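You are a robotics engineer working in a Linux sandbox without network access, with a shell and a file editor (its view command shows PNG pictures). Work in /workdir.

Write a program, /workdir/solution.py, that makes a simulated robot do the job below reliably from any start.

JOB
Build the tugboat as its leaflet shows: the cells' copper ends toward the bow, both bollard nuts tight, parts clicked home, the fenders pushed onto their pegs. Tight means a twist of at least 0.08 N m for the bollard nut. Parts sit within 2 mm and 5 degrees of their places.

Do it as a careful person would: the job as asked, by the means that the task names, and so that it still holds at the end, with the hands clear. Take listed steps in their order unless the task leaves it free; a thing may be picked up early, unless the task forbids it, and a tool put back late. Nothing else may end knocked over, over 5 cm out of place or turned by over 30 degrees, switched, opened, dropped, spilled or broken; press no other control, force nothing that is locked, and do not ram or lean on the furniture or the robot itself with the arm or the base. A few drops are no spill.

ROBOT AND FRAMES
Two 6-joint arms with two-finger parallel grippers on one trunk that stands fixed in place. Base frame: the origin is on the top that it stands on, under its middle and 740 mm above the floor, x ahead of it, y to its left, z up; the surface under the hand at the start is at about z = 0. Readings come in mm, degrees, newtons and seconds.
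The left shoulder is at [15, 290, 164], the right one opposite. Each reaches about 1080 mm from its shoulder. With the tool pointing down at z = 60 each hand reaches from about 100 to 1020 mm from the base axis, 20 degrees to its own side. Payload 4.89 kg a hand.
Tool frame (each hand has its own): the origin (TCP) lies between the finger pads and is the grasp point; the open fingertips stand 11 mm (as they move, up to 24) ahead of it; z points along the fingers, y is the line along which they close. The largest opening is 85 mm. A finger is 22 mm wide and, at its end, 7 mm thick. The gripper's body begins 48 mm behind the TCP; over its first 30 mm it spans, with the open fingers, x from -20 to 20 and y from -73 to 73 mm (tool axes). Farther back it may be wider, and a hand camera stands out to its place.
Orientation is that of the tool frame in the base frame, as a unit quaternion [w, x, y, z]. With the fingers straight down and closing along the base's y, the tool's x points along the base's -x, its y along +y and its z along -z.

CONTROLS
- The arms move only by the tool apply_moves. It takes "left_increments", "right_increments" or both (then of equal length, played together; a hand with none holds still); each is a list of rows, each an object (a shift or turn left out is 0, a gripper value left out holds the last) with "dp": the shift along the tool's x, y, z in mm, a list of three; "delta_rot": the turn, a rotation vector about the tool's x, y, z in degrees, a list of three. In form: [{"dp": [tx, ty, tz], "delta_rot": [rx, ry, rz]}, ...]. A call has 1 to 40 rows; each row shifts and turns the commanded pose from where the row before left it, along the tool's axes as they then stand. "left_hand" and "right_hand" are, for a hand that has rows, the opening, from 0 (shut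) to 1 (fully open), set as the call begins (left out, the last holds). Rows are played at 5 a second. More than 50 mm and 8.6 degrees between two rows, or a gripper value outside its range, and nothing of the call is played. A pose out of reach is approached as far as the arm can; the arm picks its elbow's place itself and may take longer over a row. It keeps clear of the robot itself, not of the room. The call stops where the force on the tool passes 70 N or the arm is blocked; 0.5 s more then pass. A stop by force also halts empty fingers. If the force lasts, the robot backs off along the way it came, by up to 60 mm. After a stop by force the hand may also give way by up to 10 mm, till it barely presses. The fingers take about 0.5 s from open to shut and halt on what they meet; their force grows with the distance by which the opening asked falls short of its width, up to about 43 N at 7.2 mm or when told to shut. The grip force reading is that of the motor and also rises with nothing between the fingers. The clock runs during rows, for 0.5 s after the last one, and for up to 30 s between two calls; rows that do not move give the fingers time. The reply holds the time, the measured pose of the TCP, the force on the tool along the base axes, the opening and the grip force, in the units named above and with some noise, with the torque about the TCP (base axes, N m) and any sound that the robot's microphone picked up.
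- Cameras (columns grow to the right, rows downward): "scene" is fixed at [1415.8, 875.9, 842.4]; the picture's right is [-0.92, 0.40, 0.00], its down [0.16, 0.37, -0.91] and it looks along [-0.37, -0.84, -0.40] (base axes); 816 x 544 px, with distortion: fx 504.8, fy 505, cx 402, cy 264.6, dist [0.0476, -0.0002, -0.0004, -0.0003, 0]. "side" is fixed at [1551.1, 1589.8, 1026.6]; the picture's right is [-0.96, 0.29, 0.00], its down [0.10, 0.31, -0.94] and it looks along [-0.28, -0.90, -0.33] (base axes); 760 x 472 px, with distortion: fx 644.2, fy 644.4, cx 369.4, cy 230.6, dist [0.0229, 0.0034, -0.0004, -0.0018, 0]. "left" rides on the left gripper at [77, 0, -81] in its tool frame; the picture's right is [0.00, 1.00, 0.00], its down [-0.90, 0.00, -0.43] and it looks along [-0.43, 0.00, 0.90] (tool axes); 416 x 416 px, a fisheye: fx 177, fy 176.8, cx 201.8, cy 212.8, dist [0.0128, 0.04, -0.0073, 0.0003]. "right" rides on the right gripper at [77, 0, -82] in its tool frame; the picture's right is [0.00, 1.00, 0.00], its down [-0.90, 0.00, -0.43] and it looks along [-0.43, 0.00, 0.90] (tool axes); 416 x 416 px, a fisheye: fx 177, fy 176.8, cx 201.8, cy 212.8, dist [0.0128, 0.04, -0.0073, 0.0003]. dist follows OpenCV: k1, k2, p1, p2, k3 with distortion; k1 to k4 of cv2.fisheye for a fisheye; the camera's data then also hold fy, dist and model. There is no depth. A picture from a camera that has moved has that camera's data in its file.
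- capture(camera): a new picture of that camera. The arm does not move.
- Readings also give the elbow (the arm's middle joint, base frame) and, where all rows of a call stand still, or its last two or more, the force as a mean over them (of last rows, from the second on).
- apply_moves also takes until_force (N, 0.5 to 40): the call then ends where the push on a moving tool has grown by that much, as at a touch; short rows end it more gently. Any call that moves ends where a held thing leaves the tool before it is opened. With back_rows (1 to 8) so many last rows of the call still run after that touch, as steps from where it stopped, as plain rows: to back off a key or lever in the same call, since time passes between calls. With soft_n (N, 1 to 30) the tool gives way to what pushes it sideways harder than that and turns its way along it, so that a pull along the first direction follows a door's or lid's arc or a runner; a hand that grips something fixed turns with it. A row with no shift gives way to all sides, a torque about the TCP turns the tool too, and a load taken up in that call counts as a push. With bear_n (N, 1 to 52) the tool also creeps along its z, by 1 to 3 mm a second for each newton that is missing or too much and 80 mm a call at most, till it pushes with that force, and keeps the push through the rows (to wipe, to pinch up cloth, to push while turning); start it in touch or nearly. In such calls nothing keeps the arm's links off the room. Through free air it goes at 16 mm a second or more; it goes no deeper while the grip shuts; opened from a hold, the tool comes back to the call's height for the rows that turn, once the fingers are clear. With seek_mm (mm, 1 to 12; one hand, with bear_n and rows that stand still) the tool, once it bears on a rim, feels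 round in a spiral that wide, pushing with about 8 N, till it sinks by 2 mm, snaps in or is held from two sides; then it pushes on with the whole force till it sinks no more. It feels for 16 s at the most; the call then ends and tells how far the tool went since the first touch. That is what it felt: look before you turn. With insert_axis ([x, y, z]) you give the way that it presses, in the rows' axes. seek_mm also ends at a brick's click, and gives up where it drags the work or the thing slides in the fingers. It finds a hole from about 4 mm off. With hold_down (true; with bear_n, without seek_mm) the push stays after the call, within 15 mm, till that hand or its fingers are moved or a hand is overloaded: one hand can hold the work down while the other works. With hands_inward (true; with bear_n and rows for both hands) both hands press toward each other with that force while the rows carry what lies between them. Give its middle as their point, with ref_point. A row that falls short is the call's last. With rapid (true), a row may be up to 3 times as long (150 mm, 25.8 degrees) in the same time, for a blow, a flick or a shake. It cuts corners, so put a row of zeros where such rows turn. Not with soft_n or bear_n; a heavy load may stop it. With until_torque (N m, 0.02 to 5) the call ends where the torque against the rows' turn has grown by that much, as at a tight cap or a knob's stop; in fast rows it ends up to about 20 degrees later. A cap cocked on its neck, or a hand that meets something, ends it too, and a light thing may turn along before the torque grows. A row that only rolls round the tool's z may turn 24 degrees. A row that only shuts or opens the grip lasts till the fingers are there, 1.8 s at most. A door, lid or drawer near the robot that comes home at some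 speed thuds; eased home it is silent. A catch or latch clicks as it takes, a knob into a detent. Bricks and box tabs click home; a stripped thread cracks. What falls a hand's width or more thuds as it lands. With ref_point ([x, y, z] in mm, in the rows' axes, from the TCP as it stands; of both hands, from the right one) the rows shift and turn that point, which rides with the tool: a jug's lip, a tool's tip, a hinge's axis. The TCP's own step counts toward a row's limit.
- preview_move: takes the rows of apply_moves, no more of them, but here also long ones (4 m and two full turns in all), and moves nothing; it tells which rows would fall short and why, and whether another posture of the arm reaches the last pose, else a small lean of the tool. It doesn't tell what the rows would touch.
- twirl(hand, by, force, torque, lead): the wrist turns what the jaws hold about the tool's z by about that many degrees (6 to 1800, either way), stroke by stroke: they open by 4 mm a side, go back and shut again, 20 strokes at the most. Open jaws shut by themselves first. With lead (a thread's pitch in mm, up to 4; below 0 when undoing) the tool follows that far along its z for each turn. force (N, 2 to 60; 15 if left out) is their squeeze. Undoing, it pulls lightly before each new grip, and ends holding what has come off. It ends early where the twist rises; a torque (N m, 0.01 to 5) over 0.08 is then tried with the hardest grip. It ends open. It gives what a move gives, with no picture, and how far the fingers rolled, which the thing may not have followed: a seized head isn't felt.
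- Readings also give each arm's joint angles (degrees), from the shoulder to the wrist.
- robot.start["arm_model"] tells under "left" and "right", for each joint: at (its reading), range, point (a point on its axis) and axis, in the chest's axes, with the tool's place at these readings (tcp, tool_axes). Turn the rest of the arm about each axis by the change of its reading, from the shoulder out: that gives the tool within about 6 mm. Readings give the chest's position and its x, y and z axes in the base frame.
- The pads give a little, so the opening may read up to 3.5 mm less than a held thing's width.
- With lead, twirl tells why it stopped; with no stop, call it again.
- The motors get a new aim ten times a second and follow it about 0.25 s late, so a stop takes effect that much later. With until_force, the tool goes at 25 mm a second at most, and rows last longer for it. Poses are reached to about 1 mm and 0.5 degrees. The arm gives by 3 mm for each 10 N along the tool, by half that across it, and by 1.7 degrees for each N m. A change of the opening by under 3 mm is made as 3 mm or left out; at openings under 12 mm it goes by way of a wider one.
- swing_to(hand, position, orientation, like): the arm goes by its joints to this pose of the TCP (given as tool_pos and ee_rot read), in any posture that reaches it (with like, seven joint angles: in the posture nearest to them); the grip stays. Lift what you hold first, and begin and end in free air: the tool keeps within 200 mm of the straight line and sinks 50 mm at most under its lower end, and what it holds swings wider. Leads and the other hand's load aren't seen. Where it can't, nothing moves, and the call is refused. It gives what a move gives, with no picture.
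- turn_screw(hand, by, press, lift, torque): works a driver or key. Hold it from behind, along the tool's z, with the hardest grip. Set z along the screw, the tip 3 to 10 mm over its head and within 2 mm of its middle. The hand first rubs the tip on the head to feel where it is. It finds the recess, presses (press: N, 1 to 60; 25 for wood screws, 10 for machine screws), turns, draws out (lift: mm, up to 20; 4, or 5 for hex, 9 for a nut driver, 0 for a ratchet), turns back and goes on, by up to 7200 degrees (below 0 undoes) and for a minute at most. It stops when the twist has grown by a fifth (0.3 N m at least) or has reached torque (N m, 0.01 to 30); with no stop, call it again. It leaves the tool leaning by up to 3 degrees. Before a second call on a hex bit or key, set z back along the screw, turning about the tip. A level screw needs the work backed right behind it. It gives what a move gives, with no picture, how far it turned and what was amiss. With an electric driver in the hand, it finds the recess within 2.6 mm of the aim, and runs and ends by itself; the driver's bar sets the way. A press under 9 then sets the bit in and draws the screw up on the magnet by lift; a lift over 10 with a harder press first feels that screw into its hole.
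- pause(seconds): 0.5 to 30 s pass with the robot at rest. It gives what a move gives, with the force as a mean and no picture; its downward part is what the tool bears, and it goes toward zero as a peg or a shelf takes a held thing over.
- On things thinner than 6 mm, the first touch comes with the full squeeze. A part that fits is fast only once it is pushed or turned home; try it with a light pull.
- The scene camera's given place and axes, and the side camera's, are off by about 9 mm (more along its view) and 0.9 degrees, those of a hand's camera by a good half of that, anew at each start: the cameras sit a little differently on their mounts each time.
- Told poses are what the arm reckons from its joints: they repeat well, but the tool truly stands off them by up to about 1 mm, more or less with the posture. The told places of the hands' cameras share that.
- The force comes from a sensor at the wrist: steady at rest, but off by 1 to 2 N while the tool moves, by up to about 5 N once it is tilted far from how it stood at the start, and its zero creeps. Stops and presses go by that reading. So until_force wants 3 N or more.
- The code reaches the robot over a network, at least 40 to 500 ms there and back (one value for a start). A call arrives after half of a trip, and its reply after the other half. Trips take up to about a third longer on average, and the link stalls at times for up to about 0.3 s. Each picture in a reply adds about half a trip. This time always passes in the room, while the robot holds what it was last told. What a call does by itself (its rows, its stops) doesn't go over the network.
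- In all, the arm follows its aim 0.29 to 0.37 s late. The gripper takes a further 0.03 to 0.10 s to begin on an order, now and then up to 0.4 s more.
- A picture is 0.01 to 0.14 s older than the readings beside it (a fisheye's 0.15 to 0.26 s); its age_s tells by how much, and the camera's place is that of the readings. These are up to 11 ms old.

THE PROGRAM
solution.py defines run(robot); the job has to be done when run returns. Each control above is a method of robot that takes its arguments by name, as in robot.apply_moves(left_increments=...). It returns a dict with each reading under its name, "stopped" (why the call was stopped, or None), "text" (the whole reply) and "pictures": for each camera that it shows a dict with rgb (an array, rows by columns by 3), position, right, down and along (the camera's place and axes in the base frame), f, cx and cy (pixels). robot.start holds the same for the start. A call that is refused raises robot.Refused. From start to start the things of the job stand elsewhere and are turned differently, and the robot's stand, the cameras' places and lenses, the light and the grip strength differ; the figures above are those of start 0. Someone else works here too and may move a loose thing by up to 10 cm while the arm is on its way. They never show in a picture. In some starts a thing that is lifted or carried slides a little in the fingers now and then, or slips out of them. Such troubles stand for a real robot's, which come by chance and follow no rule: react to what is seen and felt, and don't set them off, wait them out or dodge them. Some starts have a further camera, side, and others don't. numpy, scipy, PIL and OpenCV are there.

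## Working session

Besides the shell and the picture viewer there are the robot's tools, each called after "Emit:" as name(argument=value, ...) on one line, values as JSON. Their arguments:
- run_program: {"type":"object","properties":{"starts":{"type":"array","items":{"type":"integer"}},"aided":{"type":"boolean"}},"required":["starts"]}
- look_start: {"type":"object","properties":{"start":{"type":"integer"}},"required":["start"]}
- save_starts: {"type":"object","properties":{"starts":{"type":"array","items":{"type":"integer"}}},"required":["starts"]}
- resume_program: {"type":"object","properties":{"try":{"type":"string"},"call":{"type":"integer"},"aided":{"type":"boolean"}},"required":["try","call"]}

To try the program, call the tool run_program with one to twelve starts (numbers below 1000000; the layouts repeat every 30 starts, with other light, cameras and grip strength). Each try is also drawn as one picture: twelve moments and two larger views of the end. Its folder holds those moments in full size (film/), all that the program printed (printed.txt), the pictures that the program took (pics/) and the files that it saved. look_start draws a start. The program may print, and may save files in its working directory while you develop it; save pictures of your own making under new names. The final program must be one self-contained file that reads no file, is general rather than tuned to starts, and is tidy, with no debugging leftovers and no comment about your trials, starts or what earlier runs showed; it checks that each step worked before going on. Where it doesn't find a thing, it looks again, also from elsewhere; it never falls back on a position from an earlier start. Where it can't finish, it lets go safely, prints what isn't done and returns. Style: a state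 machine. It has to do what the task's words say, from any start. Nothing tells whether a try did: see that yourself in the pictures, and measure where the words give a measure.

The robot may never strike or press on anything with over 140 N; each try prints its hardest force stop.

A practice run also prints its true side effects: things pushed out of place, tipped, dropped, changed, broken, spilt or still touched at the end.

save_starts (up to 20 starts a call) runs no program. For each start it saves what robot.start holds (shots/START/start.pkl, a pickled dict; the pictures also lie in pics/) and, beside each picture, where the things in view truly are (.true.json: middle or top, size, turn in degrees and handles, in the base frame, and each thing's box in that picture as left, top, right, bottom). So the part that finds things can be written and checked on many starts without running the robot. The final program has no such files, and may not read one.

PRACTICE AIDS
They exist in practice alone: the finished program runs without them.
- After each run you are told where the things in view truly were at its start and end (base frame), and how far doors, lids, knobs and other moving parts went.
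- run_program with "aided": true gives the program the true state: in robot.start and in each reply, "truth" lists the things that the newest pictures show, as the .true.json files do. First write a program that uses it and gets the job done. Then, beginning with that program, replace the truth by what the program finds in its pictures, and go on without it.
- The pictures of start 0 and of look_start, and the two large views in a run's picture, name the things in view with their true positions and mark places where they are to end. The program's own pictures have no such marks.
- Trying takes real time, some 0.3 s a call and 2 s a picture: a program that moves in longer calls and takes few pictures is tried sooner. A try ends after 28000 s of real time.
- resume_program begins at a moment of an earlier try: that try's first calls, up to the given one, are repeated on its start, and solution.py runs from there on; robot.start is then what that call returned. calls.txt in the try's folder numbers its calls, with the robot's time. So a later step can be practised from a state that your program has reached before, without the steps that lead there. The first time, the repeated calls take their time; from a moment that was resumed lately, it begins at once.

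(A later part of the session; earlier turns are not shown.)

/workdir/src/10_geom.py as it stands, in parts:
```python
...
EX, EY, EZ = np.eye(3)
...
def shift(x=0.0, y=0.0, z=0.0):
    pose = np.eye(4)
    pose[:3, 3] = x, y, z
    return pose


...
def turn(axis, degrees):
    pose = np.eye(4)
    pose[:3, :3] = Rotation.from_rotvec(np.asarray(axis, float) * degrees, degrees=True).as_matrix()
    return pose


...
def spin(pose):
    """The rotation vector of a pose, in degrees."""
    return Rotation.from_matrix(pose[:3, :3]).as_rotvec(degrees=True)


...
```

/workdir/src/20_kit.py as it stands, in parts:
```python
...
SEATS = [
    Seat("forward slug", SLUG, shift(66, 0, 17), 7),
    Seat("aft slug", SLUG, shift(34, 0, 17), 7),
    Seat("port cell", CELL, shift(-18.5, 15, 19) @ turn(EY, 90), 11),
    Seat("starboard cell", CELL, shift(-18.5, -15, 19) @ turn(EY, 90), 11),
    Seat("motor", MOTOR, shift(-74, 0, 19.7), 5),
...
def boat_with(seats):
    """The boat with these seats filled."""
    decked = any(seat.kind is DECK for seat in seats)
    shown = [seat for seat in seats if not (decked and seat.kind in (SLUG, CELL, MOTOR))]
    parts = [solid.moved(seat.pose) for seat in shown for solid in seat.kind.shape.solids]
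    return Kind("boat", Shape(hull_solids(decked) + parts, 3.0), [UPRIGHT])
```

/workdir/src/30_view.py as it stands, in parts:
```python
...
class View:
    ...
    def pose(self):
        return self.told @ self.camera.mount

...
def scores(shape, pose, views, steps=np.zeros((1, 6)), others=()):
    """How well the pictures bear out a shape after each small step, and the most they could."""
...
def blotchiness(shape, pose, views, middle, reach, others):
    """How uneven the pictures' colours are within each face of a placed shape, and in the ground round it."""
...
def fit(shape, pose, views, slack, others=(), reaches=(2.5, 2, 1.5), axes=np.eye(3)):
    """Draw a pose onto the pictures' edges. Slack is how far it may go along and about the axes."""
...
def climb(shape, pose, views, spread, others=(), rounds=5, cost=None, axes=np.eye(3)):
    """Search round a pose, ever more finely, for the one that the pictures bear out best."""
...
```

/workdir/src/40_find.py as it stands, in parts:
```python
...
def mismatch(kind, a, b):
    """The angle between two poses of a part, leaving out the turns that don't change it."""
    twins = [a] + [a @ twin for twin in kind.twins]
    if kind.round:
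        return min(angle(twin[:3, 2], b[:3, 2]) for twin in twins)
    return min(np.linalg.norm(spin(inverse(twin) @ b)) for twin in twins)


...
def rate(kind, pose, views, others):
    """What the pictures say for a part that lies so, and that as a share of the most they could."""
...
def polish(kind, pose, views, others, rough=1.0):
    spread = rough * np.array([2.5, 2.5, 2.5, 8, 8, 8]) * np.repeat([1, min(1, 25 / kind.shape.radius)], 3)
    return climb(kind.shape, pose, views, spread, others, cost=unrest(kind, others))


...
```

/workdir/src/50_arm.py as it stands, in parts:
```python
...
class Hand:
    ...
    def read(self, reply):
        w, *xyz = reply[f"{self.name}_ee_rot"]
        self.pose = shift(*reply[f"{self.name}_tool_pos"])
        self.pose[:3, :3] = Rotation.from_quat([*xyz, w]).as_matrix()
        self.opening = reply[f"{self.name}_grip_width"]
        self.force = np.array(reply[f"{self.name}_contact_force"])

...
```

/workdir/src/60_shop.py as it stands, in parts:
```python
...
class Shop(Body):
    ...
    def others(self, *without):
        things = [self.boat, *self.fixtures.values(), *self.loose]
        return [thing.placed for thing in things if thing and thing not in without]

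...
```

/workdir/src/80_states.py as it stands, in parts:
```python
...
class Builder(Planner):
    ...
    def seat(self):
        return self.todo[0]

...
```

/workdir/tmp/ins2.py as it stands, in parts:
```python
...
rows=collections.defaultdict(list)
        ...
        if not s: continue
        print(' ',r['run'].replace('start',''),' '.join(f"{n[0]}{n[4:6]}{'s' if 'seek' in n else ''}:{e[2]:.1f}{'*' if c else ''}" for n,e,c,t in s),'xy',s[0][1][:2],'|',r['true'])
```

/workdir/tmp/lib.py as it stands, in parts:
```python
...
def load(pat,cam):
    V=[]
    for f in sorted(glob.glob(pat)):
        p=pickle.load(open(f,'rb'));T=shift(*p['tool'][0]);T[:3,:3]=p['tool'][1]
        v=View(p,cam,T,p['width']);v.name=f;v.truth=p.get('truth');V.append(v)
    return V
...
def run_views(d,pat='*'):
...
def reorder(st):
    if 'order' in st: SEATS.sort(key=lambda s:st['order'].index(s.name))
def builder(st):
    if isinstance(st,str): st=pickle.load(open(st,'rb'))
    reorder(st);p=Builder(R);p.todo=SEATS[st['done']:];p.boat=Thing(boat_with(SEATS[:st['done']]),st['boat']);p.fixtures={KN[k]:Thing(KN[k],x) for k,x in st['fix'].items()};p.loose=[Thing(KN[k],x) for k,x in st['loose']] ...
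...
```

```bash
cd /workdir; python - <<'E'
import sys
sys.argv=['x']
exec(open('tmp/ins2.py').read())
import numpy as np
for k,R in rows.items():
    R=[r for r in R if r['steps'] and '_31' not in r['run']]
    first=np.array([r['steps'][0][1][2] for r in R])
    print(k,len(R),'first touch',np.percentile(first,[0,10,50,90,100]).round(1),'snap at',collections.Counter(next((n for n,e,c,t in r['steps'] if c),None) for r in R).most_common())
    for r in R:
        s=r['steps'];bad=r['true']=='TROUBLE' or r['true'] and max(abs(float(x)) for x in r['true'].split())>2.2 and k!='nut'
        if any('seek' in n for n,*_ in s) or bad: print('     ',r['run'].replace('start',''),' '.join(f"{n[0]}{n[4:6]}{'s' if 'seek' in n else ''}:{e[2]:.1f}{'*' if c else ''}" for n,e,c,t in s),'xy',s[0][1][:2],s[-1][1][:2],'|',r['true'])
E
```

```text
slug 71 first touch [-0.7 -0.5  6.3  7.6  9.4] snap at [(None, 71)]
      026_50 f4.:7.5 b30:-1.3 b50:-1.4 xy [-0.7, -0.3] [0.2, -1.5] | -2.8  0.8  4. 
cell 68 first touch [ 3.4  4.3  4.8  9.8 10.5] snap at [('bear30.0', 67), ('bear50.0', 1)]
motor 34 first touch [0.8 1.2 4.6 5.2 5.7] snap at [('bear50.0', 12), ('bear30.0seek', 9), (None, 7), ('bear30.0', 6)]
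      021_1 f4.:5.7 b30:5.2 b50:-3.6 xy [-0.1, 0.2] [0.3, -0.9] | -1.8  0.7  3.8
      022_32 f4.:4.9 b30:2.9 b30s:-0.5 b50:-3.3* xy [0.9, 0.8] [3.0, 0.9] |  0.4 -0.1 -0. 
      022_33 f4.:4.8 b30:3.4 b30s:-1.1* xy [0.1, 0.3] [-2.7, 1.2] | -0.9 -0.3  0.1
      022_34 f4.:5.2 b30:4.1 b30s:0.6 b50:-3.1* xy [0.1, -0.2] [-0.2, 0.3] | -0.2  0.4  0. 
      025_46 f4.:4.8 b30:4.2 b30s:-0.5* xy [-0.3, -0.6] [2.0, 0.4] | -0.5  1.   0.2
      025_48 f4.:4.7 b30:3.5 b30s:-1.0* xy [-0.4, 0.5] [-3.3, 0.4] | -0.4 -1.2  0.3
      025_50 f4.:4.7 b30:3.5 b30s:1.1 b50:-2.0* xy [0.1, 0.0] [2.7, 6.3] | -1.2  0.2  0.3
      025_52 f4.:5.1 b30:3.9 b30s:-0.8* xy [0.6, 0.0] [-2.5, -1.4] | -0.8 -0.5  0.1
      025_53 f4.:3.6 b30:2.9 b30s:-0.8* xy [0.2, 0.2] [-2.8, -2.2] | -1.   0.3 -0.3
      026_31 f4.:4.3 b30:3.9 b30s:-0.8* xy [-0.3, -0.1] [-1.4, 1.7] | -0.   0.4  0.2
      026_46 f4.:5.2 b30:3.9 b30s:-0.4* xy [-0.8, -0.2] [-2.3, -1.7] | -0.1  0.5  0.2
      026_52 f4.:5.2 b30:4.2 b30s:-0.3* xy [0.4, -0.5] [-1.8, -2.9] | -1.3 -1.   0.2
      026_54 f4.:4.9 b30:3.5 b30s:-0.8* xy [0.0, -0.0] [-1.5, -0.6] | -0.3 -0.7  0.3
      026_57 f4.:5.0 b30:3.3 b30s:-0.1 b50:-3.2* xy [0.4, -0.1] [-4.9, -1.6] |  0.3  0.9 -0. 
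      026_59 f4.:5.0 b30:4.3 b30s:0.8 b50:-3.0* xy [0.4, -0.1] [-4.7, 0.7] | -0.  -0.   0.5
deck 33 first touch [-0.3  0.   0.7 13.9 14. ] snap at [(None, 33)]
      021_0 f4.:13.9 b30:7.2 b50:6.7 xy [0.4, -0.1] [0.4, -0.8] |  2.7  0.5 -0.1
      021_9 f4.:13.3 b30:-0.4 b50:-0.7 xy [0.3, -0.1] [0.9, -1.1] | 2.3 0.1 0.1
      022_38 f4.:13.0 b30:-0.1 b50:-0.0 xy [0.3, -0.1] [0.8, -1.0] |  2.5 -0.1 -0.2
      022_41 f4.:0.8 b30:0.1 b50:-0.4 xy [0.4, 0.7] [1.0, -0.5] |  2.9 -0.6  0.2
      022_45 f4.:-0.3 b30:-0.6 b50:-0.9 xy [0.0, 0.3] [0.8, -0.7] |  2.5 -0.1 -0.3
      025_46 f4.:13.9 b30:7.2 b50:7.2 xy [-0.7, -0.2] [0.2, -0.6] |  1.6 -0.5  8. 
      025_48 f4.:13.0 b30:0.0 b50:-0.1 xy [0.2, -0.0] [0.7, -1.2] |  2.5 -0.8  0. 
      026_31 f4.:1.2 b30:0.4 b50:0.1 xy [0.1, -0.1] [0.7, -0.6] |  2.5  0.4 -0.1
      026_59 f4.:13.6 b30:-0.1 b50:-1.3 xy [-0.4, 0.9] [0.7, -0.6] |  2.7 -0.3  0.2
nut 67 first touch [ 4.   4.4  5.2  8.5 14. ] snap at [(None, 67)]
      021_21 f4.:9.8 b5:9.3 b8ss:4.6 b5:4.6 xy [-0.5, -0.9] [0.2, -3.0] |  0.4  1.4 -0.6
      022_34 f4.:8.3 b5:8.2 b8ss:4.4 xy [0.4, 0.2] [-0.1, -0.6] |  0.2  1.4 -0.7
      022_34 f4.:8.5 b5:8.5 b8ss:4.8 xy [0.3, -0.1] [0.3, 0.9] |  0.4 -0.9  0.3
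      022_47 f4.:8.3 b5:7.8 b8ss:3.8 xy [0.2, 0.6] [-0.4, 1.6] | -0.7  0.6 -0.9
      025_42 f4.:8.4 b5:8.2 b8ss:4.1 xy [0.1, -0.3] [0.0, 0.7] | -1.4  1.2 -0.6
      025_46 f4.:14.0 b5:14.0 b8ss:13.4 xy [0.0, 0.0] [-0.2, 0.6] | TROUBLE
      025_46 f4.:13.6 b5:13.5 b8ss:13.2 xy [-0.0, 0.3] [0.2, 0.5] | TROUBLE
      025_53 f4.:8.5 b5:8.4 b8ss:4.3 xy [-0.2, -0.2] [0.1, 0.6] | -0.2  0.2 -1. 
      026_31 f4.:9.2 b5:8.5 b8ss:4.7 xy [-0.2, -0.2] [-0.7, -0.1] | 1.2 0.1 0.5
winch 31 first touch [0.7 1.2 3.6 4.4 5.1] snap at [('bear30.0', 15), ('bear50.0', 7), ('bear30.0seek', 6), (None, 2), ('feel4.0', 1)]
      021_0 f4.:5.1 b30:4.9 b50:3.3 b30s:0.4 b30:-0.6* xy [-0.8, 0.0] [-0.1, 0.4] | 0.9 0.2 0.4
      021_21 f4.:4.1 b30:3.9 b50:3.7 b30s:-0.6 xy [-0.6, 0.0] [0.0, 0.3] | -0.6  0.1  0.4
      021_9 f4.:4.4 b30:4.2 b50:4.0 b30s:-0.4 xy [0.2, -0.1] [0.3, -0.2] | 0.6 0.4 0.7
      022_33 f4.:4.2 b30:4.0 b30s:-0.1* xy [-0.8, -0.3] [-0.4, -0.6] | -0.3 -0.5  0.4
      025_40 f4.:3.9 b30:3.8 b30s:-0.3* xy [-0.8, -0.3] [-1.2, -0.3] | -0.3  0.1  0.2
      025_42 f4.:3.6 b30:3.5 b30s:-0.3* xy [-0.3, 0.1] [-0.8, 0.2] | -1.   0.1  0.3
      025_50 f4.:4.5 b30:4.4 b30s:0.3* xy [-0.2, -0.0] [-1.1, 0.1] | -0.1 -0.1  0.5
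      026_44 f4.:4.4 b30:4.0 b30s:1.1 b50:-0.4* xy [0.2, -0.3] [3.6, -4.1] |  0.2 -0.1  0.6
      026_46 f4.:4.1 b30:3.9 b30s:0.3* xy [-0.2, -0.1] [-0.1, 0.2] | 0.2 1.2 0.4
      026_57 f4.:4.7 b30:4.8 b30s:-0.2* xy [1.1, 0.2] [-1.2, 0.5] | 0.1 0.2 0.2
cabin 31 first touch [ 0.5  1.   8.3  9.  10.4] snap at [('bear50.0', 16), ('bear30.0', 14), (None, 1)]
      026_31 f4.:7.0 b30:4.8 b30s:5.1 b50:1.0 xy [0.5, 0.5] [-4.3, 1.6] |  0.3  0.2 -0.1
smokestack 46 first touch [1.  1.4 5.4 8.4 9.2] snap at [(None, 19), ('bear50.0', 16), ('bear30.0', 10), ('bear30.0seek', 1)]
      021_21 f4.:8.1 b30:7.1 b50:4.9 xy [0.0, 0.4] [-2.3, -0.6] | TROUBLE
      022_47 f4.:8.3 b30:8.0 b30s:-0.5* xy [0.5, -0.4] [-0.0, 0.4] | -0.1 -0.2 -0.4
      026_31 f4.:5.5 b30:5.2 b50:3.4 xy [0.5, 0.3] [0.5, -0.7] | -0.1  1.   5.9
      026_31 f4.:4.9 b30:4.7 b50:4.5 xy [-0.0, -0.0] [1.1, -0.8] | 0.5 1.4 5.9
      026_31 f4.:5.1 b30:4.9 b50:3.1 xy [0.1, 0.2] [0.5, -0.7] | -0.4 -0.4  5.9
      026_31 f4.:5.2 b30:5.0 b50:1.2 xy [-0.0, 0.1] [0.7, -1.0] | 0.6 0.2 5.9
      026_31 f4.:5.2 b30:5.0 b50:4.3 xy [0.1, -0.2] [0.3, -0.6] | -0.5  0.2  5.9
      026_31 f4.:5.2 b30:5.1 b50:0.4 xy [0.0, -0.3] [0.7, -1.2] | 0.5 0.7 5.9
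      026_31 f4.:5.3 b30:5.1 b50:3.3 xy [0.7, 0.4] [0.8, -0.9] | 0.3 0.2 5.9
      026_31 f4.:5.2 b30:5.1 b50:4.3 xy [0.3, -0.6] [0.7, -0.8] | -0.8 -0.   5.9
      026_31 f4.:5.2 b30:4.8 b50:-5.1 xy [-0.0, -0.3] [1.4, -0.9] | 0.3 0.2 5.9
      026_31 f4.:5.1 b30:4.9 b50:3.9 xy [0.6, -0.2] [0.6, -0.6] | 0.1 0.8 5.9
      026_31 f4.:4.8 b30:4.5 b50:-4.6 xy [0.1, -0.6] [0.9, -0.9] | -0.4  1.6  5.9
      026_31 f4.:5.4 b30:5.3 b50:4.2 xy [0.4, 0.4] [0.8, -0.7] | -0.3  1.8  5.9
      026_31 f4.:6.0 b30:5.5 b50:-4.3 xy [0.3, -0.1] [0.9, -0.7] | 0.9 0.4 5.9
      026_31 f4.:5.2 b30:5.1 b50:1.1 xy [-0.1, -0.6] [0.7, -0.7] | -0.1 -0.3  5.9
      026_31 f4.:5.4 b30:5.3 b50:3.7 xy [0.3, -0.2] [0.4, -0.6] | -0.1  0.7  5.9
      026_31 f4.:5.2 b30:5.0 b50:4.1 xy [-0.1, -0.6] [0.0, -1.0] | -0.4  0.6  5.9
      026_31 f4.:5.5 b30:5.3 b50:4.2 xy [-0.2, 1.0] [0.5, -0.3] | 0.2 1.4 5.9
wheelhouse 28 first touch [0.7 1.1 4.3 5.3 5.8] snap at [('bear30.0', 17), ('bear50.0', 10), ('bear30.0seek', 1)]
      022_47 f4.:5.2 b30:4.9 b30s:0.2 b50:-1.0* xy [0.6, 0.2] [-3.0, 0.2] | -0.1  0.  -0.5
      025_42 f4.:5.2 b30:4.6 b30s:-0.1* xy [0.2, 0.2] [-1.0, 0.6] |  0.   1.  -0.2
      025_50 f4.:5.8 b30:5.7 b30s:1.1 b50:-0.6* xy [0.6, -0.1] [-2.3, 6.7] | -0.5 -0.  -0.1
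ring 28 first touch [1.  1.7 4.4 5.3 5.6] snap at [('bear30.0', 23), (None, 3), ('bear50.0', 2)]
roof 28 first touch [0.9 1.3 2.6 3.8 4.1] snap at [('bear30.0', 19), ('bear50.0', 6), ('bear30.0seek', 3)]
      021_21 f4.:3.8 b30:3.7 b50:3.3 b30s:1.0 b30:0.4 b50:-0.5* xy [-0.3, 0.0] [-3.0, -4.8] | None
      025_42 f4.:3.9 b30:3.6 b30s:0.3* xy [0.2, 0.1] [-1.5, 0.8] | None
      026_44 f4.:4.1 b30:4.0 b30s:0.3* xy [0.7, 0.4] [-4.6, -4.6] | None
      026_56 f4.:3.8 b30:3.5 b30s:-0.1* xy [-0.1, 0.0] [-2.4, -0.6] | None
mast 27 first touch [0.4 1.1 7.  8.2 9.1] snap at [('bear30.0', 21), ('feel4.0', 3), (None, 1), ('bear50.0', 1), ('bear30.0seek', 1)]
      022_47 f4.:9.1 b30:8.4 b30s:0.1* xy [0.5, -0.1] [-0.4, 0.3] | None
fender 102 first touch [-1.2 -0.4  0.1  0.5  1.5] snap at [(None, 102)]
      021_1 f4.:-0.6 b30:1.8 xy [-0.2, -17.0] [-0.6, -8.4] |   0.3 -14.6 -13.5
      021_1 f4.:-0.2 b30:2.1 xy [0.3, -15.3] [-0.5, -7.6] |  -2.6 -15.5 -13.5
      021_21 f4.:0.1 b30:0.0 xy [-0.4, 14.7] [-0.4, -5.3] | -1.   2.5 -0.2
      025_48 f4.:-0.1 b30:2.7 b30s:-4.1 xy [-0.1, -16.4] [1.7, -12.2] | TROUBLE
      025_52 f4.:0.5 b30:2.8 xy [-0.0, -14.1] [-0.1, 4.9] | TROUBLE
      025_53 f4.:-1.1 b30:-1.3 b30s:-0.8 xy [0.7, 13.6] [-0.8, 10.0] | TROUBLE
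      026_46 f4.:0.1 b15:0.3 b15s:3.5 xy [-0.2, 12.5] [2.8, 8.1] |   9.8  16.4 -13.1
```

```bash
cd /workdir; python - <<'E'
import sys
sys.argv=['x']
exec(open('tmp/ins2.py').read())
for r in rows['fender']:
    s=r['steps']
    if s and r['run'][:3]=='026': print(r['run'][9:],' '.join(f"{n[0]}{n[4:6]}{'s' if 'seek' in n else ''}:{e[1]:.1f}" for n,e,c,t in s),'xz',s[0][1][::2],'|',r['true'], 'd',r['d'])
E
sed -n '/^== 15 /,$p' runs/026_start46/trace.txt | cut -c1-200 | grep -v "grip\|feel6\|ease" | head -40
```

```text
44 f4.:-13.7 b15:3.0 xz [0.1, -0.1] | -0.2 -0.   0.  d -0.7 -0.1 -0.7
44 f4.:-12.9 b15:3.8 xz [-0.7, 0.7] |  1.1 -0.6  0.1 d -0.  -0.   0.4
44 f4.:13.2 b15:-3.8 xz [0.4, 0.4] | -0.8 -0.4  0.  d -1.6 -0.4  1.3
44 f4.:12.6 b15:-3.7 xz [-0.3, -0.1] | -0.2 -0.7  0.1 d -1.3 -0.2  0.3
46 f4.:-14.9 b15:2.0 xz [-0.5, 0.1] |  0.5  0.8 -0.1 d -0.8 -0.1  0.6
46 f4.:-12.9 b15:3.8 xz [0.7, -0.3] |  1.6  0.3 -0.1 d  0.6 -0.2  0.3
46 f4.:10.7 b15:-4.9 xz [0.2, -0.2] |  0.   1.4 -0.1 d 0.7 0.1 0.5
46 f4.:12.5 b15:8.1 b15s:8.1 xz [-0.2, 0.1] |   9.8  16.4 -13.1 d   0.6   0.7 -43.4
46 f4.:11.0 b15:-4.6 xz [0.5, 0.4] |  0.7  0.5 -0.1 d  1.1  0.2 -0.5
52 f4.:-14.1 b15:2.7 xz [-0.3, 0.2] | -0.9  0.  -0.1 d -0.5  0.2  1. 
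52 f4.:-14.2 b15:2.5 xz [0.3, 0.3] | -0.6  0.3 -0.1 d -1.1  0.  -0.2
52 f4.:11.6 b15:-4.1 xz [-0.1, 0.3] | -0.6  0.  -0.1 d -0.9 -0.5  0.1
52 f4.:11.4 b15:-4.7 xz [0.1, -0.1] | -0.8  0.3 -0.1 d -0.7  0.2  0.7
54 f4.:-13.5 b15:3.9 xz [-0.3, -0.0] |  0.3  0.2 -0.  d -0.8 -0.6  0.1
54 f4.:-12.2 b15:5.2 xz [-0.0, -0.4] |  0.9  0.1 -0.  d 0.7 0.5 0.6
54 f4.:13.3 b15:-2.4 xz [-0.4, 0.0] | -0.4  0.8 -0.  d -0.4  0.4 -0. 
54 f4.:13.3 b15:-2.6 xz [0.2, -0.4] |  0.6 -0.1 -0.  d 0.6 0.6 0.2
55 f4.:-12.8 b15:3.5 xz [-0.5, 0.3] |  0.1 -0.7 -0.2 d -0.4  0.   1.1
55 f4.:-12.4 b15:4.8 xz [-0.6, 0.7] |  0.7 -0.3 -0.2 d -0.2 -0.3  1.3
55 f4.:14.8 b15:-2.3 xz [0.0, -0.0] |  0.7  0.3 -0.2 d 1.1 0.2 1.1
55 f4.:15.2 b15:-1.8 xz [-0.0, 0.3] |  0.4 -0.2 -0.2 d  0.2 -0.2  1. 
56 f4.:-14.3 b15:2.2 xz [-0.7, 0.2] | -0.2  0.1 -0.1 d -0.3 -0.7  0.4
56 f4.:-13.5 b15:3.1 xz [0.1, 0.4] |  0.1 -0.2 -0.  d -0.1  0.1 -0.1
56 f4.:12.3 b15:-3.9 xz [-0.6, 0.3] | -0.9  0.8 -0.  d 0.1 0.  0.5
56 f4.:13.8 b15:-2.2 xz [-0.3, -0.2] | -0.7 -0.3 -0.  d -0.3 -0.1  0.4
57 f4.:-13.2 b15:3.1 xz [0.1, -0.0] |  1.7  0.8 -0.3 d -0.5 -0.   0.1
57 f4.:-14.1 b15:3.3 xz [-0.2, 1.5] |  2.   0.3 -0.3 d  1.5 -0.5  0.5
57 f4.:14.0 b15:-2.3 xz [0.5, -0.2] |  0.3  0.9 -0.3 d  0.3 -0.1  0.3
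57 f4.:12.2 b15:-4.4 xz [0.4, -0.3] |  0.8  1.1 -0.3 d  0.4  0.3 -0.4
58 f4.:-14.0 b15:4.7 xz [-0.5, 0.2] | 0.3 0.3 0.1 d  0.5 -0.4  0.1
58 f4.:-13.1 b15:4.3 xz [0.0, -0.3] |  0.3 -0.2  0.1 d  0.5  0.5 -0.6
58 f4.:13.2 b15:-1.4 xz [0.1, -0.4] | 0.4 0.3 0.2 d  0.9  0.1 -0.3
58 f4.:11.5 b15:-3.7 xz [-0.3, -0.2] | -0.2  0.5  0.2 d  0.2 -0.5 -0.2
59 f4.:-13.1 b15:4.2 xz [0.4, 0.6] | 0.8 0.2 0.2 d  0.9 -0.9 -0.5
59 f4.:-13.6 b15:2.4 xz [-0.0, 0.1] |  0.9 -0.5  0.2 d  0.5 -1.5  0.6
59 f4.:13.3 b15:-3.5 xz [0.1, -0.7] | 0.5 0.7 0.2 d -0.4  0.5  0.5
59 f4.:13.4 b15:-2.4 xz [0.1, 0.1] |  0.8 -0.3  0.2 d -0.6  0.6  0.9
== 15 forward starboard fender call 774 t1723
  examine>pick v186 cpu2 fender [ 413.4 -265.8   27.1] up [-1.0, -0.05, -0.02] dtrue [-1.4 -0.2 -0.1] tilt 90
  pick>route v189 cpu14 r tilt 7 yaw -0 load [-7.5  0.  21.3] ry [ 0. 98.  0.]
  align>insert v190 cpu2 r tilt 8 yaw -180 load [-7.5 -0.  21.3] slip 0.11/0.58 [-0.3  0.   0.8] [-0.  -7.9 -0. ] boat [470.3 -10.3] 89.9 dtrue [-0.8 -0.1  0.6]
    feel4.0 r err [ -0.5 -14.9   0.1] F[-0.2 -0.7  0.6] w26.0 row 3 (right hand): TOUCH 
    bear15.0 r err [-0.1  2.   1.4] F[14.   0.5  0.9] w26.9  
  insert>check v192 cpu0 
  check>judge v192 cpu2 off [ 0.1 -0.6  0. ] 0.78 free [ 0.5 -0.8 -5.1] ang 1 0.85 boat [469.2 -11. ] 89.5 true [ 0.5  0.8 -0.1]
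== 16 aft starboard fender call 819 t1823
  examine>pick v194 cpu2 fender [ 413.5 -206.1   27.2] up [-1.0, -0.03, -0.01] dtrue [-0.5  0.1 -0.2] tilt 90
  pick>route v197 cpu19 r tilt 7 yaw 1 load [-7.1  0.  21.3] ry [ 0. 98.  0.]
  align>insert v198 cpu3 r tilt 8 yaw 180 load [-7.1 -0.  21.3] slip 0.14/0.61 [-0.7  0.   2.1] [ 0.  -4.8  0. ] boat [469.3 -10.9] 90.2 dtrue [ 0.6 -0.2  0.3]
    feel4.0 r err [  0.7 -12.9  -0.3] F[-0.6 -0.7  0.4] w27.3 row 4 (right hand): TOUCH 
    bear15.0 r err [-0.   3.8  0.3] F[13.8 -2.1 -1.1] w27.5  
  insert>check v200 cpu0 
  check>judge v200 cpu2 off [ 0.  -1.4 -0. ] 0.71 free [ 0.7 -1.2 -1.7] ang 2 0.76 boat [467.8 -11.5] 90.0 true [ 1.6  0.3 -0.1]
== 17 forward port fender call 865 t1931
  examine>pick v202 cpu2 fender [ 461.2 -205.8   27.1] up [-0.99, -0.1, -0.03] dtrue [-0.2 -0.2 -0.1] tilt 90
  pick>route v205 cpu17 r tilt 6 yaw 1 load [-7.2  0.  21.5] ry [135.   0. 119.]
  align>insert v206 cpu3 r tilt 8 yaw 0 load [-7.2 -0.  21.5] slip 0.06/0.58 [-0.7  0.   0.3] [-0.   4.4 -0. ] boat [468.5 -10.4] 90.2 dtrue [0.7 0.1 0.5]
    feel4.0 r err [ 0.2 10.7 -0.2] F[-0.7 -0.3 -0.2] w27.3 row 4 (right hand): TOUCH 
    bear15.0 r err [ 0.1 -4.9  0.4] F[-13.7   1.1   2. ] w27.3  
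  insert>check v208 cpu0 
  check>judge v208 cpu2 off [ 0.  -0.5 -0. ] 0.70 free [ 0.3 -0.4 -0.6] ang 2 0.73 boat [473.  -10.9] 90.2 true [ 0.   1.4 -0.1]
== 18 aft port fender call 906 t2027
  examine>pick v210 cpu2 fender [ 462.1 -265.5   27.3] up [-1.0, -0.05, -0.01] dtrue [-1.1  0.5 -0.3] tilt 90
  pick>route v213 cpu11 r tilt 8 yaw 0 load [ 7.6  0.  19.7] ry [ 135.    0. -119.]
  align>insert v214 cpu3 r tilt 7 yaw -179 load [ 7.6  0.  19.7] slip 0.27/-0.02 [-0.4  0.  -9.1] [-0.   6.9  0. ] boat [472.1 -11. ] 90.5 dtrue [  0.6   0.7 -43.4]
    feel4.0 r err [-0.2 12.5  0.1] F[-1.4 -0.9 -0.6] w22.1 row 4 (right hand): TOUCH 
    bear15.0 r err [-0.2  8.1  0.3] F[-14.7  -2.5   2.8] w22.1  
    bear15.0seek r err [2.8 8.1 3.5] F[-7.   1.1 -2.9] w22.1  {'the right tool went since the first touch': [2.0, 2.5, 3.3]}
  insert>check v216 cpu0 
  check>judge v216 cpu2 off [-0.  -4.2  0. ] -0.22 free [-0.2 -4.2  1.2] ang 3 -0.16 boat [475.5 -15.8] 95.0 true [  9.8  16.4 -13.1]
  examine>pick v218 cpu2 fender [410.5 -57.2  23.1] up [-1.0, 0.0, 0.0] dtrue [-1.5  0.2 -0.1] tilt 90
  pick>route v221 cpu20 r tilt 7 yaw -4 load [-7.2  0.  16.7] ry [  0. -83.   0.]
  align>insert v222 cpu3 r tilt 8 yaw 5 load [-7.2  0.  16.7] slip 0.05/0.64 [-0.5 -0.   0.4] [-0.  -4.6 -0. ] boat [475.4 -15.9] 94.9 dtrue [ 1.1  0.2 -0.5]
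    feel4.0 r err [ 0.5 11.   0.4] F[-1.1 -0.3 -0.5] w26.5 row 4 (right hand): TOUCH 
    bear15.0 r err [ 0.7 -4.6 -0.2] F[-13.9  -3.1   2.6] w26.9  
  insert>check v224 cpu0 
  check>judge v224 cpu2 off [ 0.1 -0.6 -0.1] 0.70 free [ 0.4 -0.6 -0.8] ang 4 0.71 boat [478.9 -15.1] 95.0 true [ 0.7  0.5 -0.1]
```

```bash
cd /workdir; export OMP_NUM_THREADS=1 OPENBLAS_NUM_THREADS=1; cat > tmp/t11.py <<'E'
exec(open('tmp/lib.py').read())
import re
# margins of the believed pose over its turned look-alikes, in examine groups and check groups
def flips(kind,pose):
    m=kind.shape.middle
    turns=[turn(EX,180)] if kind.round else [turn(a,180) for a in (EX,EY,EZ)]+[turn(EZ,90),turn(EZ,-90)]
    out=[]
    for t in turns:
        q=pose@shift(*m)@t@shift(*-m)
        if all(mismatch(kind,q,o)>30 for o in [pose]+[o for _,o in out]): out.append((spin(t).round(),q))
    return out
kinds=sys.argv[1].split(',')
for d in sys.argv[2:]:
    names=sorted(os.path.basename(f)[:-4] for f in glob.glob(f'runs/{d}/v*.pkl'))
    for i,n in enumerate(names):
        if n.endswith('_pick') and names[i-1].endswith('examine'):
            st=pickle.load(open(f'runs/{d}/{n}.pkl','rb'))['state'];reorder(st);k=SEATS[st['done']].kind
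            if k.name not in kinds: continue
            idx=[j for j in range(i-3,i) if names[j].endswith('examine')]
            V=[run_views(d,f'{j:03d}*')[0] for j in idx];vp=run_views(d,f'{i:03d}*')[0];p=builder(st)
            part=min([t for t in p.loose if t.kind is k],key=lambda t:np.linalg.norm(t.middle-vp.tool[:3,3]));others=p.others(part)
            base=polish(k,part.pose,V,others,0.6);t0,s0=rate(k,base,V,others);b0=blotchiness(k.shape,base,V,part.middle,1.4*k.shape.radius,others)
            res=[]
            for t,q in flips(k,base):
                q=polish(k,polish(k,q,V,others),V,others,0.6);t1,s1=rate(k,q,V,others);b1=blotchiness(k.shape,q,V,part.middle,1.4*k.shape.radius,others)
                res.append((t1/t0,-5*(b1-b0)/len(V),t,rate(k,fit(k.shape,q,[vp],(1,1,.02,.01,.01,1.5),others),[vp],others)[1]))
            r=max(res,key=lambda r:r[0]+r[1])
            print(d,n,k.name,'share %.2f'%s0,'best flip ratio %.2f blot %+.2f'%r[:2],r[2],'| pick %.2f flip %.2f'%(rate(k,fit(k.shape,base,[vp],(1,1,.02,.01,.01,1.5),others),[vp],others)[1],r[3]),flush=True)
        if n.endswith('_check') and not names[i-1].endswith('check'):
            st=pickle.load(open(f'runs/{d}/{n}.pkl','rb'))['state'];reorder(st);seat=SEATS[st['done']];k=seat.kind
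            if k.name not in kinds: continue
            V=[run_views(d,f'{j:03d}*')[0] for j in (i,i+1)];p=builder(pickle.load(open(f'runs/{d}/{names[i+2]}.pkl','rb'))['state']);p.boat.kind=boat_with(SEATS[:st['done']]);others=p.others(*p.loose)
            place=p.boat.pose@seat.pose;sh=lambda q:(lambda t,m:t[0]/(m+10))(*scores(k.shape,fit(k.shape,climb(k.shape,q,V,(1.5,1.5,3,4,4,4),others),V,(1,1,1,2,2,2),others),V,others=others))
            print('     check',n,'%.2f'%sh(place),' '.join('%s:%.2f'%(t.astype(int).tolist(),sh(q)) for t,q in flips(k,place)),flush=True)
E
(timeout 560 python tmp/t11.py cabin 026_start{31,44,46,52,54,55,56,57,58,59} 025_start{40,42,48,53} > tmp/o1.txt 2>&1 &); timeout 560 python tmp/t11.py wheelhouse,motor,deck 026_start{44,46,52,54,55,56,57} > tmp/o2.txt 2>&1; cat tmp/o1.txt tmp/o2.txt | sed 's/start//'
```

```text
026_31 v116_l_pick cabin share 0.52 best flip ratio 1.02 blot -0.06 [  0.   0. 180.] | pick 0.45 flip 0.51
     check v119_r_check 0.58 [180, 0, 0]:0.65 [0, 180, 0]:0.65 [0, 0, 180]:0.66 [0, 0, 90]:0.15 [0, 0, -90]:0.12
026_44 v135_l_pick cabin share 0.85 best flip ratio 0.93 blot -0.05 [  0.   0. 180.] | pick 0.84 flip 0.75
     check v138_l_check 0.59 [180, 0, 0]:0.60 [0, 180, 0]:0.60 [0, 0, 180]:0.52 [0, 0, 90]:0.08 [0, 0, -90]:0.09
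026_46 v125_l_pick cabin share 0.81 best flip ratio 0.92 blot -0.05 [  0.   0. 180.] | pick 0.72 flip 0.64
     check v128_l_check 0.45 [180, 0, 0]:0.44 [0, 180, 0]:0.43 [0, 0, 180]:0.36 [0, 0, 90]:-0.03 [0, 0, -90]:0.00
026_52 v129_l_pick cabin share 0.88 best flip ratio 0.92 blot -0.04 [  0.   0. 180.] | pick 0.83 flip 0.74
     check v132_r_check 0.63 [180, 0, 0]:0.63 [0, 180, 0]:0.64 [0, 0, 180]:0.55 [0, 0, 90]:0.11 [0, 0, -90]:0.11
026_54 v133_l_pick cabin share 0.64 best flip ratio 0.89 blot -0.09 [  0.   0. 180.] | pick 0.48 flip 0.39
     check v136_l_check 0.48 [180, 0, 0]:0.50 [0, 180, 0]:0.48 [0, 0, 180]:0.40 [0, 0, 90]:-0.00 [0, 0, -90]:0.01
026_55 v128_l_pick cabin share 0.79 best flip ratio 0.93 blot -0.04 [  0.   0. 180.] | pick 0.82 flip 0.73
     check v131_r_check 0.53 [180, 0, 0]:0.56 [0, 180, 0]:0.57 [0, 0, 180]:0.48 [0, 0, 90]:0.09 [0, 0, -90]:0.09
026_56 v137_l_pick cabin share 0.87 best flip ratio 0.93 blot -0.11 [  0.   0. 180.] | pick 0.89 flip 0.79
     check v140_l_check 0.68 [180, 0, 0]:0.70 [0, 180, 0]:0.70 [0, 0, 180]:0.60 [0, 0, 90]:0.13 [0, 0, -90]:0.16
026_57 v124_l_pick cabin share 0.88 best flip ratio 0.92 blot -0.10 [  0.   0. 180.] | pick 0.86 flip 0.75
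     check v127_l_check 0.62 [180, 0, 0]:0.64 [0, 180, 0]:0.64 [0, 0, 180]:0.55 [0, 0, 90]:0.10 [0, 0, -90]:0.12
026_58 v133_l_pick cabin share 0.77 best flip ratio 0.90 blot -0.05 [  0.   0. 180.] | pick 0.57 flip 0.44
     check v136_l_check 0.50 [180, 0, 0]:0.50 [0, 180, 0]:0.50 [0, 0, 180]:0.42 [0, 0, 90]:0.05 [0, 0, -90]:0.05
026_59 v128_l_pick cabin share 0.85 best flip ratio 0.93 blot -0.03 [  0.   0. 180.] | pick 0.79 flip 0.72
     check v131_l_check 0.61 [180, 0, 0]:0.61 [0, 180, 0]:0.61 [0, 0, 180]:0.53 [0, 0, 90]:0.11 [0, 0, -90]:0.10
025_40 v134_l_pick cabin share 0.67 best flip ratio 0.90 blot -0.08 [  0.   0. 180.] | pick 0.64 flip 0.56
     check v138_l_check 0.30 [180, 0, 0]:0.33 [0, 180, 0]:0.34 [0, 0, 180]:0.20 [0, 0, 90]:-0.15 [0, 0, -90]:-0.12
025_42 v148_l_pick cabin share 0.81 best flip ratio 0.88 blot -0.13 [  0.   0. 180.] | pick 0.81 flip 0.71
     check v152_l_check 0.65 [180, 0, 0]:0.67 [0, 180, 0]:0.67 [0, 0, 180]:0.58 [0, 0, 90]:0.14 [0, 0, -90]:0.16
025_48 v144_l_pick cabin share 0.78 best flip ratio 0.91 blot -0.07 [  0.   0. 180.] | pick 0.71 flip 0.66
     check v148_r_check 0.51 [180, 0, 0]:0.51 [0, 180, 0]:0.52 [0, 0, 180]:0.43 [0, 0, 90]:0.03 [0, 0, -90]:0.03
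025_53 v166_l_pick cabin share 0.79 best flip ratio 0.90 blot -0.13 [  0.   0. 180.] | pick 0.72 flip 0.65
     check v170_l_check 0.55 [180, 0, 0]:0.55 [0, 180, 0]:0.56 [0, 0, 180]:0.46 [0, 0, 90]:0.05 [0, 0, -90]:0.08
026_44 v083_r_pick motor share 0.51 best flip ratio 0.16 blot -1.18 [  0. 180.   0.] | pick 0.56 flip 0.16
     check v086_r_check 0.54 [0, 180, 0]:0.30 [0, 0, 90]:0.17 [0, 0, -90]:0.10
026_44 v091_l_pick deck share 0.89 best flip ratio 0.66 blot -0.08 [180.   0.   0.] | pick 0.71 flip 0.35
     check v094_l_check 0.93 [180, 0, 0]:0.99 [0, 180, 0]:0.61 [0, 0, 180]:0.64 [0, 0, 90]:-0.07 [0, 0, -90]:-0.08
026_44 v151_l_pick wheelhouse share 0.78 best flip ratio 0.88 blot -0.11 [  0.   0. 180.] | pick 0.73 flip 0.61
     check v154_l_check 0.50 [180, 0, 0]:0.36 [0, 180, 0]:0.35 [0, 0, 180]:0.39 [0, 0, 90]:0.24 [0, 0, -90]:0.24
026_46 v075_r_pick motor share 0.51 best flip ratio 0.33 blot -0.90 [  0. 180.   0.] | pick 0.63 flip 0.39
     check v078_r_check 0.44 [0, 180, 0]:0.27 [0, 0, 90]:0.16 [0, 0, -90]:0.13
026_46 v083_r_pick deck share 0.94 best flip ratio 0.65 blot -0.10 [180.   0.   0.] | pick 0.76 flip 0.65
     check v086_r_check 0.92 [180, 0, 0]:0.99 [0, 180, 0]:0.62 [0, 0, 180]:0.65 [0, 0, 90]:-0.04 [0, 0, -90]:-0.09
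026_46 v157_l_pick wheelhouse share 0.83 best flip ratio 0.80 blot -0.08 [  0.   0. 180.] | pick 0.71 flip 0.66
     check v160_l_check 0.38 [180, 0, 0]:0.26 [0, 180, 0]:0.24 [0, 0, 180]:0.24 [0, 0, 90]:0.09 [0, 0, -90]:0.13
026_52 v079_r_pick motor share 0.56 best flip ratio 0.34 blot -1.01 [  0. 180.   0.] | pick 0.52 flip 0.39
     check v082_r_check 0.51 [0, 180, 0]:0.26 [0, 0, 90]:0.14 [0, 0, -90]:0.16
026_52 v087_r_pick deck share 0.96 best flip ratio 0.62 blot -0.09 [180.   0.   0.] | pick 0.95 flip 0.59
     check v090_r_check 0.95 [180, 0, 0]:1.00 [0, 180, 0]:0.61 [0, 0, 180]:0.64 [0, 0, 90]:-0.04 [0, 0, -90]:-0.05
026_52 v149_l_pick wheelhouse share 0.86 best flip ratio 0.84 blot -0.14 [  0.   0. 180.] | pick 0.82 flip 0.79
     check v152_l_check 0.51 [180, 0, 0]:0.34 [0, 180, 0]:0.29 [0, 0, 180]:0.36 [0, 0, 90]:0.24 [0, 0, -90]:0.24
026_54 v079_r_pick motor share 0.52 best flip ratio 0.10 blot -0.85 [  0. 180.   0.] | pick 0.62 flip 0.04
     check v082_r_check 0.29 [0, 180, 0]:0.11 [0, 0, 90]:-0.01 [0, 0, -90]:-0.07
026_54 v087_l_pick deck share 0.96 best flip ratio 0.62 blot -0.11 [180.   0.   0.] | pick 0.97 flip 0.72
     check v090_l_check 0.95 [180, 0, 0]:1.00 [0, 180, 0]:0.61 [0, 0, 180]:0.65 [0, 0, 90]:-0.02 [0, 0, -90]:-0.06
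026_54 v153_l_pick wheelhouse share 0.63 best flip ratio 0.81 blot -0.27 [  0.   0. 180.] | pick 0.63 flip 0.55
     check v156_l_check 0.19 [180, 0, 0]:0.06 [0, 180, 0]:0.02 [0, 0, 180]:0.05 [0, 0, 90]:-0.05 [0, 0, -90]:0.03
026_55 v078_r_pick motor share 0.53 best flip ratio 0.31 blot -0.89 [  0. 180.   0.] | pick 0.56 flip 0.24
     check v081_r_check 0.45 [0, 180, 0]:0.23 [0, 0, 90]:0.08 [0, 0, -90]:0.12
026_55 v086_r_pick deck share 0.95 best flip ratio 0.53 blot -0.10 [180.   0.   0.] | pick 0.96 flip 0.75
     check v089_r_check 0.96 [180, 0, 0]:1.02 [0, 180, 0]:0.64 [0, 0, 180]:0.67 [0, 0, 90]:-0.02 [0, 0, -90]:-0.06
026_55 v144_l_pick wheelhouse share 0.80 best flip ratio 0.88 blot -0.06 [  0.   0. 180.] | pick 0.83 flip 0.70
     check v147_r_check 0.39 [180, 0, 0]:0.27 [0, 180, 0]:0.29 [0, 0, 180]:0.27 [0, 0, 90]:0.15 [0, 0, -90]:0.21
026_56 v075_r_pick motor share 0.48 best flip ratio 0.20 blot -1.65 [  0. 180.   0.] | pick 0.41 flip -0.09
     check v078_r_check 0.47 [0, 180, 0]:0.24 [0, 0, 90]:0.13 [0, 0, -90]:0.16
026_56 v083_r_pick deck share 1.01 best flip ratio 0.62 blot -0.09 [180.   0.   0.] | pick 0.97 flip 0.68
     check v086_r_check 0.98 [180, 0, 0]:1.03 [0, 180, 0]:0.64 [0, 0, 180]:0.69 [0, 0, 90]:-0.04 [0, 0, -90]:-0.04
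026_56 v157_l_pick wheelhouse share 0.79 best flip ratio 0.77 blot -0.14 [  0.   0. 180.] | pick 0.84 flip 0.81
     check v160_l_check 0.49 [180, 0, 0]:0.41 [0, 180, 0]:0.35 [0, 0, 180]:0.41 [0, 0, 90]:0.20 [0, 0, -90]:0.24
026_57 v074_r_pick motor share 0.57 best flip ratio 0.18 blot -1.02 [  0. 180.   0.] | pick 0.67 flip 0.13
     check v077_r_check 0.54 [0, 180, 0]:0.31 [0, 0, 90]:0.14 [0, 0, -90]:0.18
026_57 v082_r_pick deck share 0.90 best flip ratio 0.54 blot -0.11 [180.   0.   0.] | pick 0.86 flip 0.70
     check v085_r_check 0.96 [180, 0, 0]:1.02 [0, 180, 0]:0.60 [0, 0, 180]:0.64 [0, 0, 90]:-0.04 [0, 0, -90]:-0.07
026_57 v148_l_pick wheelhouse share 0.74 best flip ratio 0.88 blot -0.28 [  0.   0. 180.] | pick 0.68 flip 0.64
     check v151_l_check 0.53 [180, 0, 0]:0.41 [0, 180, 0]:0.40 [0, 0, 180]:0.41 [0, 0, 90]:0.26 [0, 0, -90]:0.25
```

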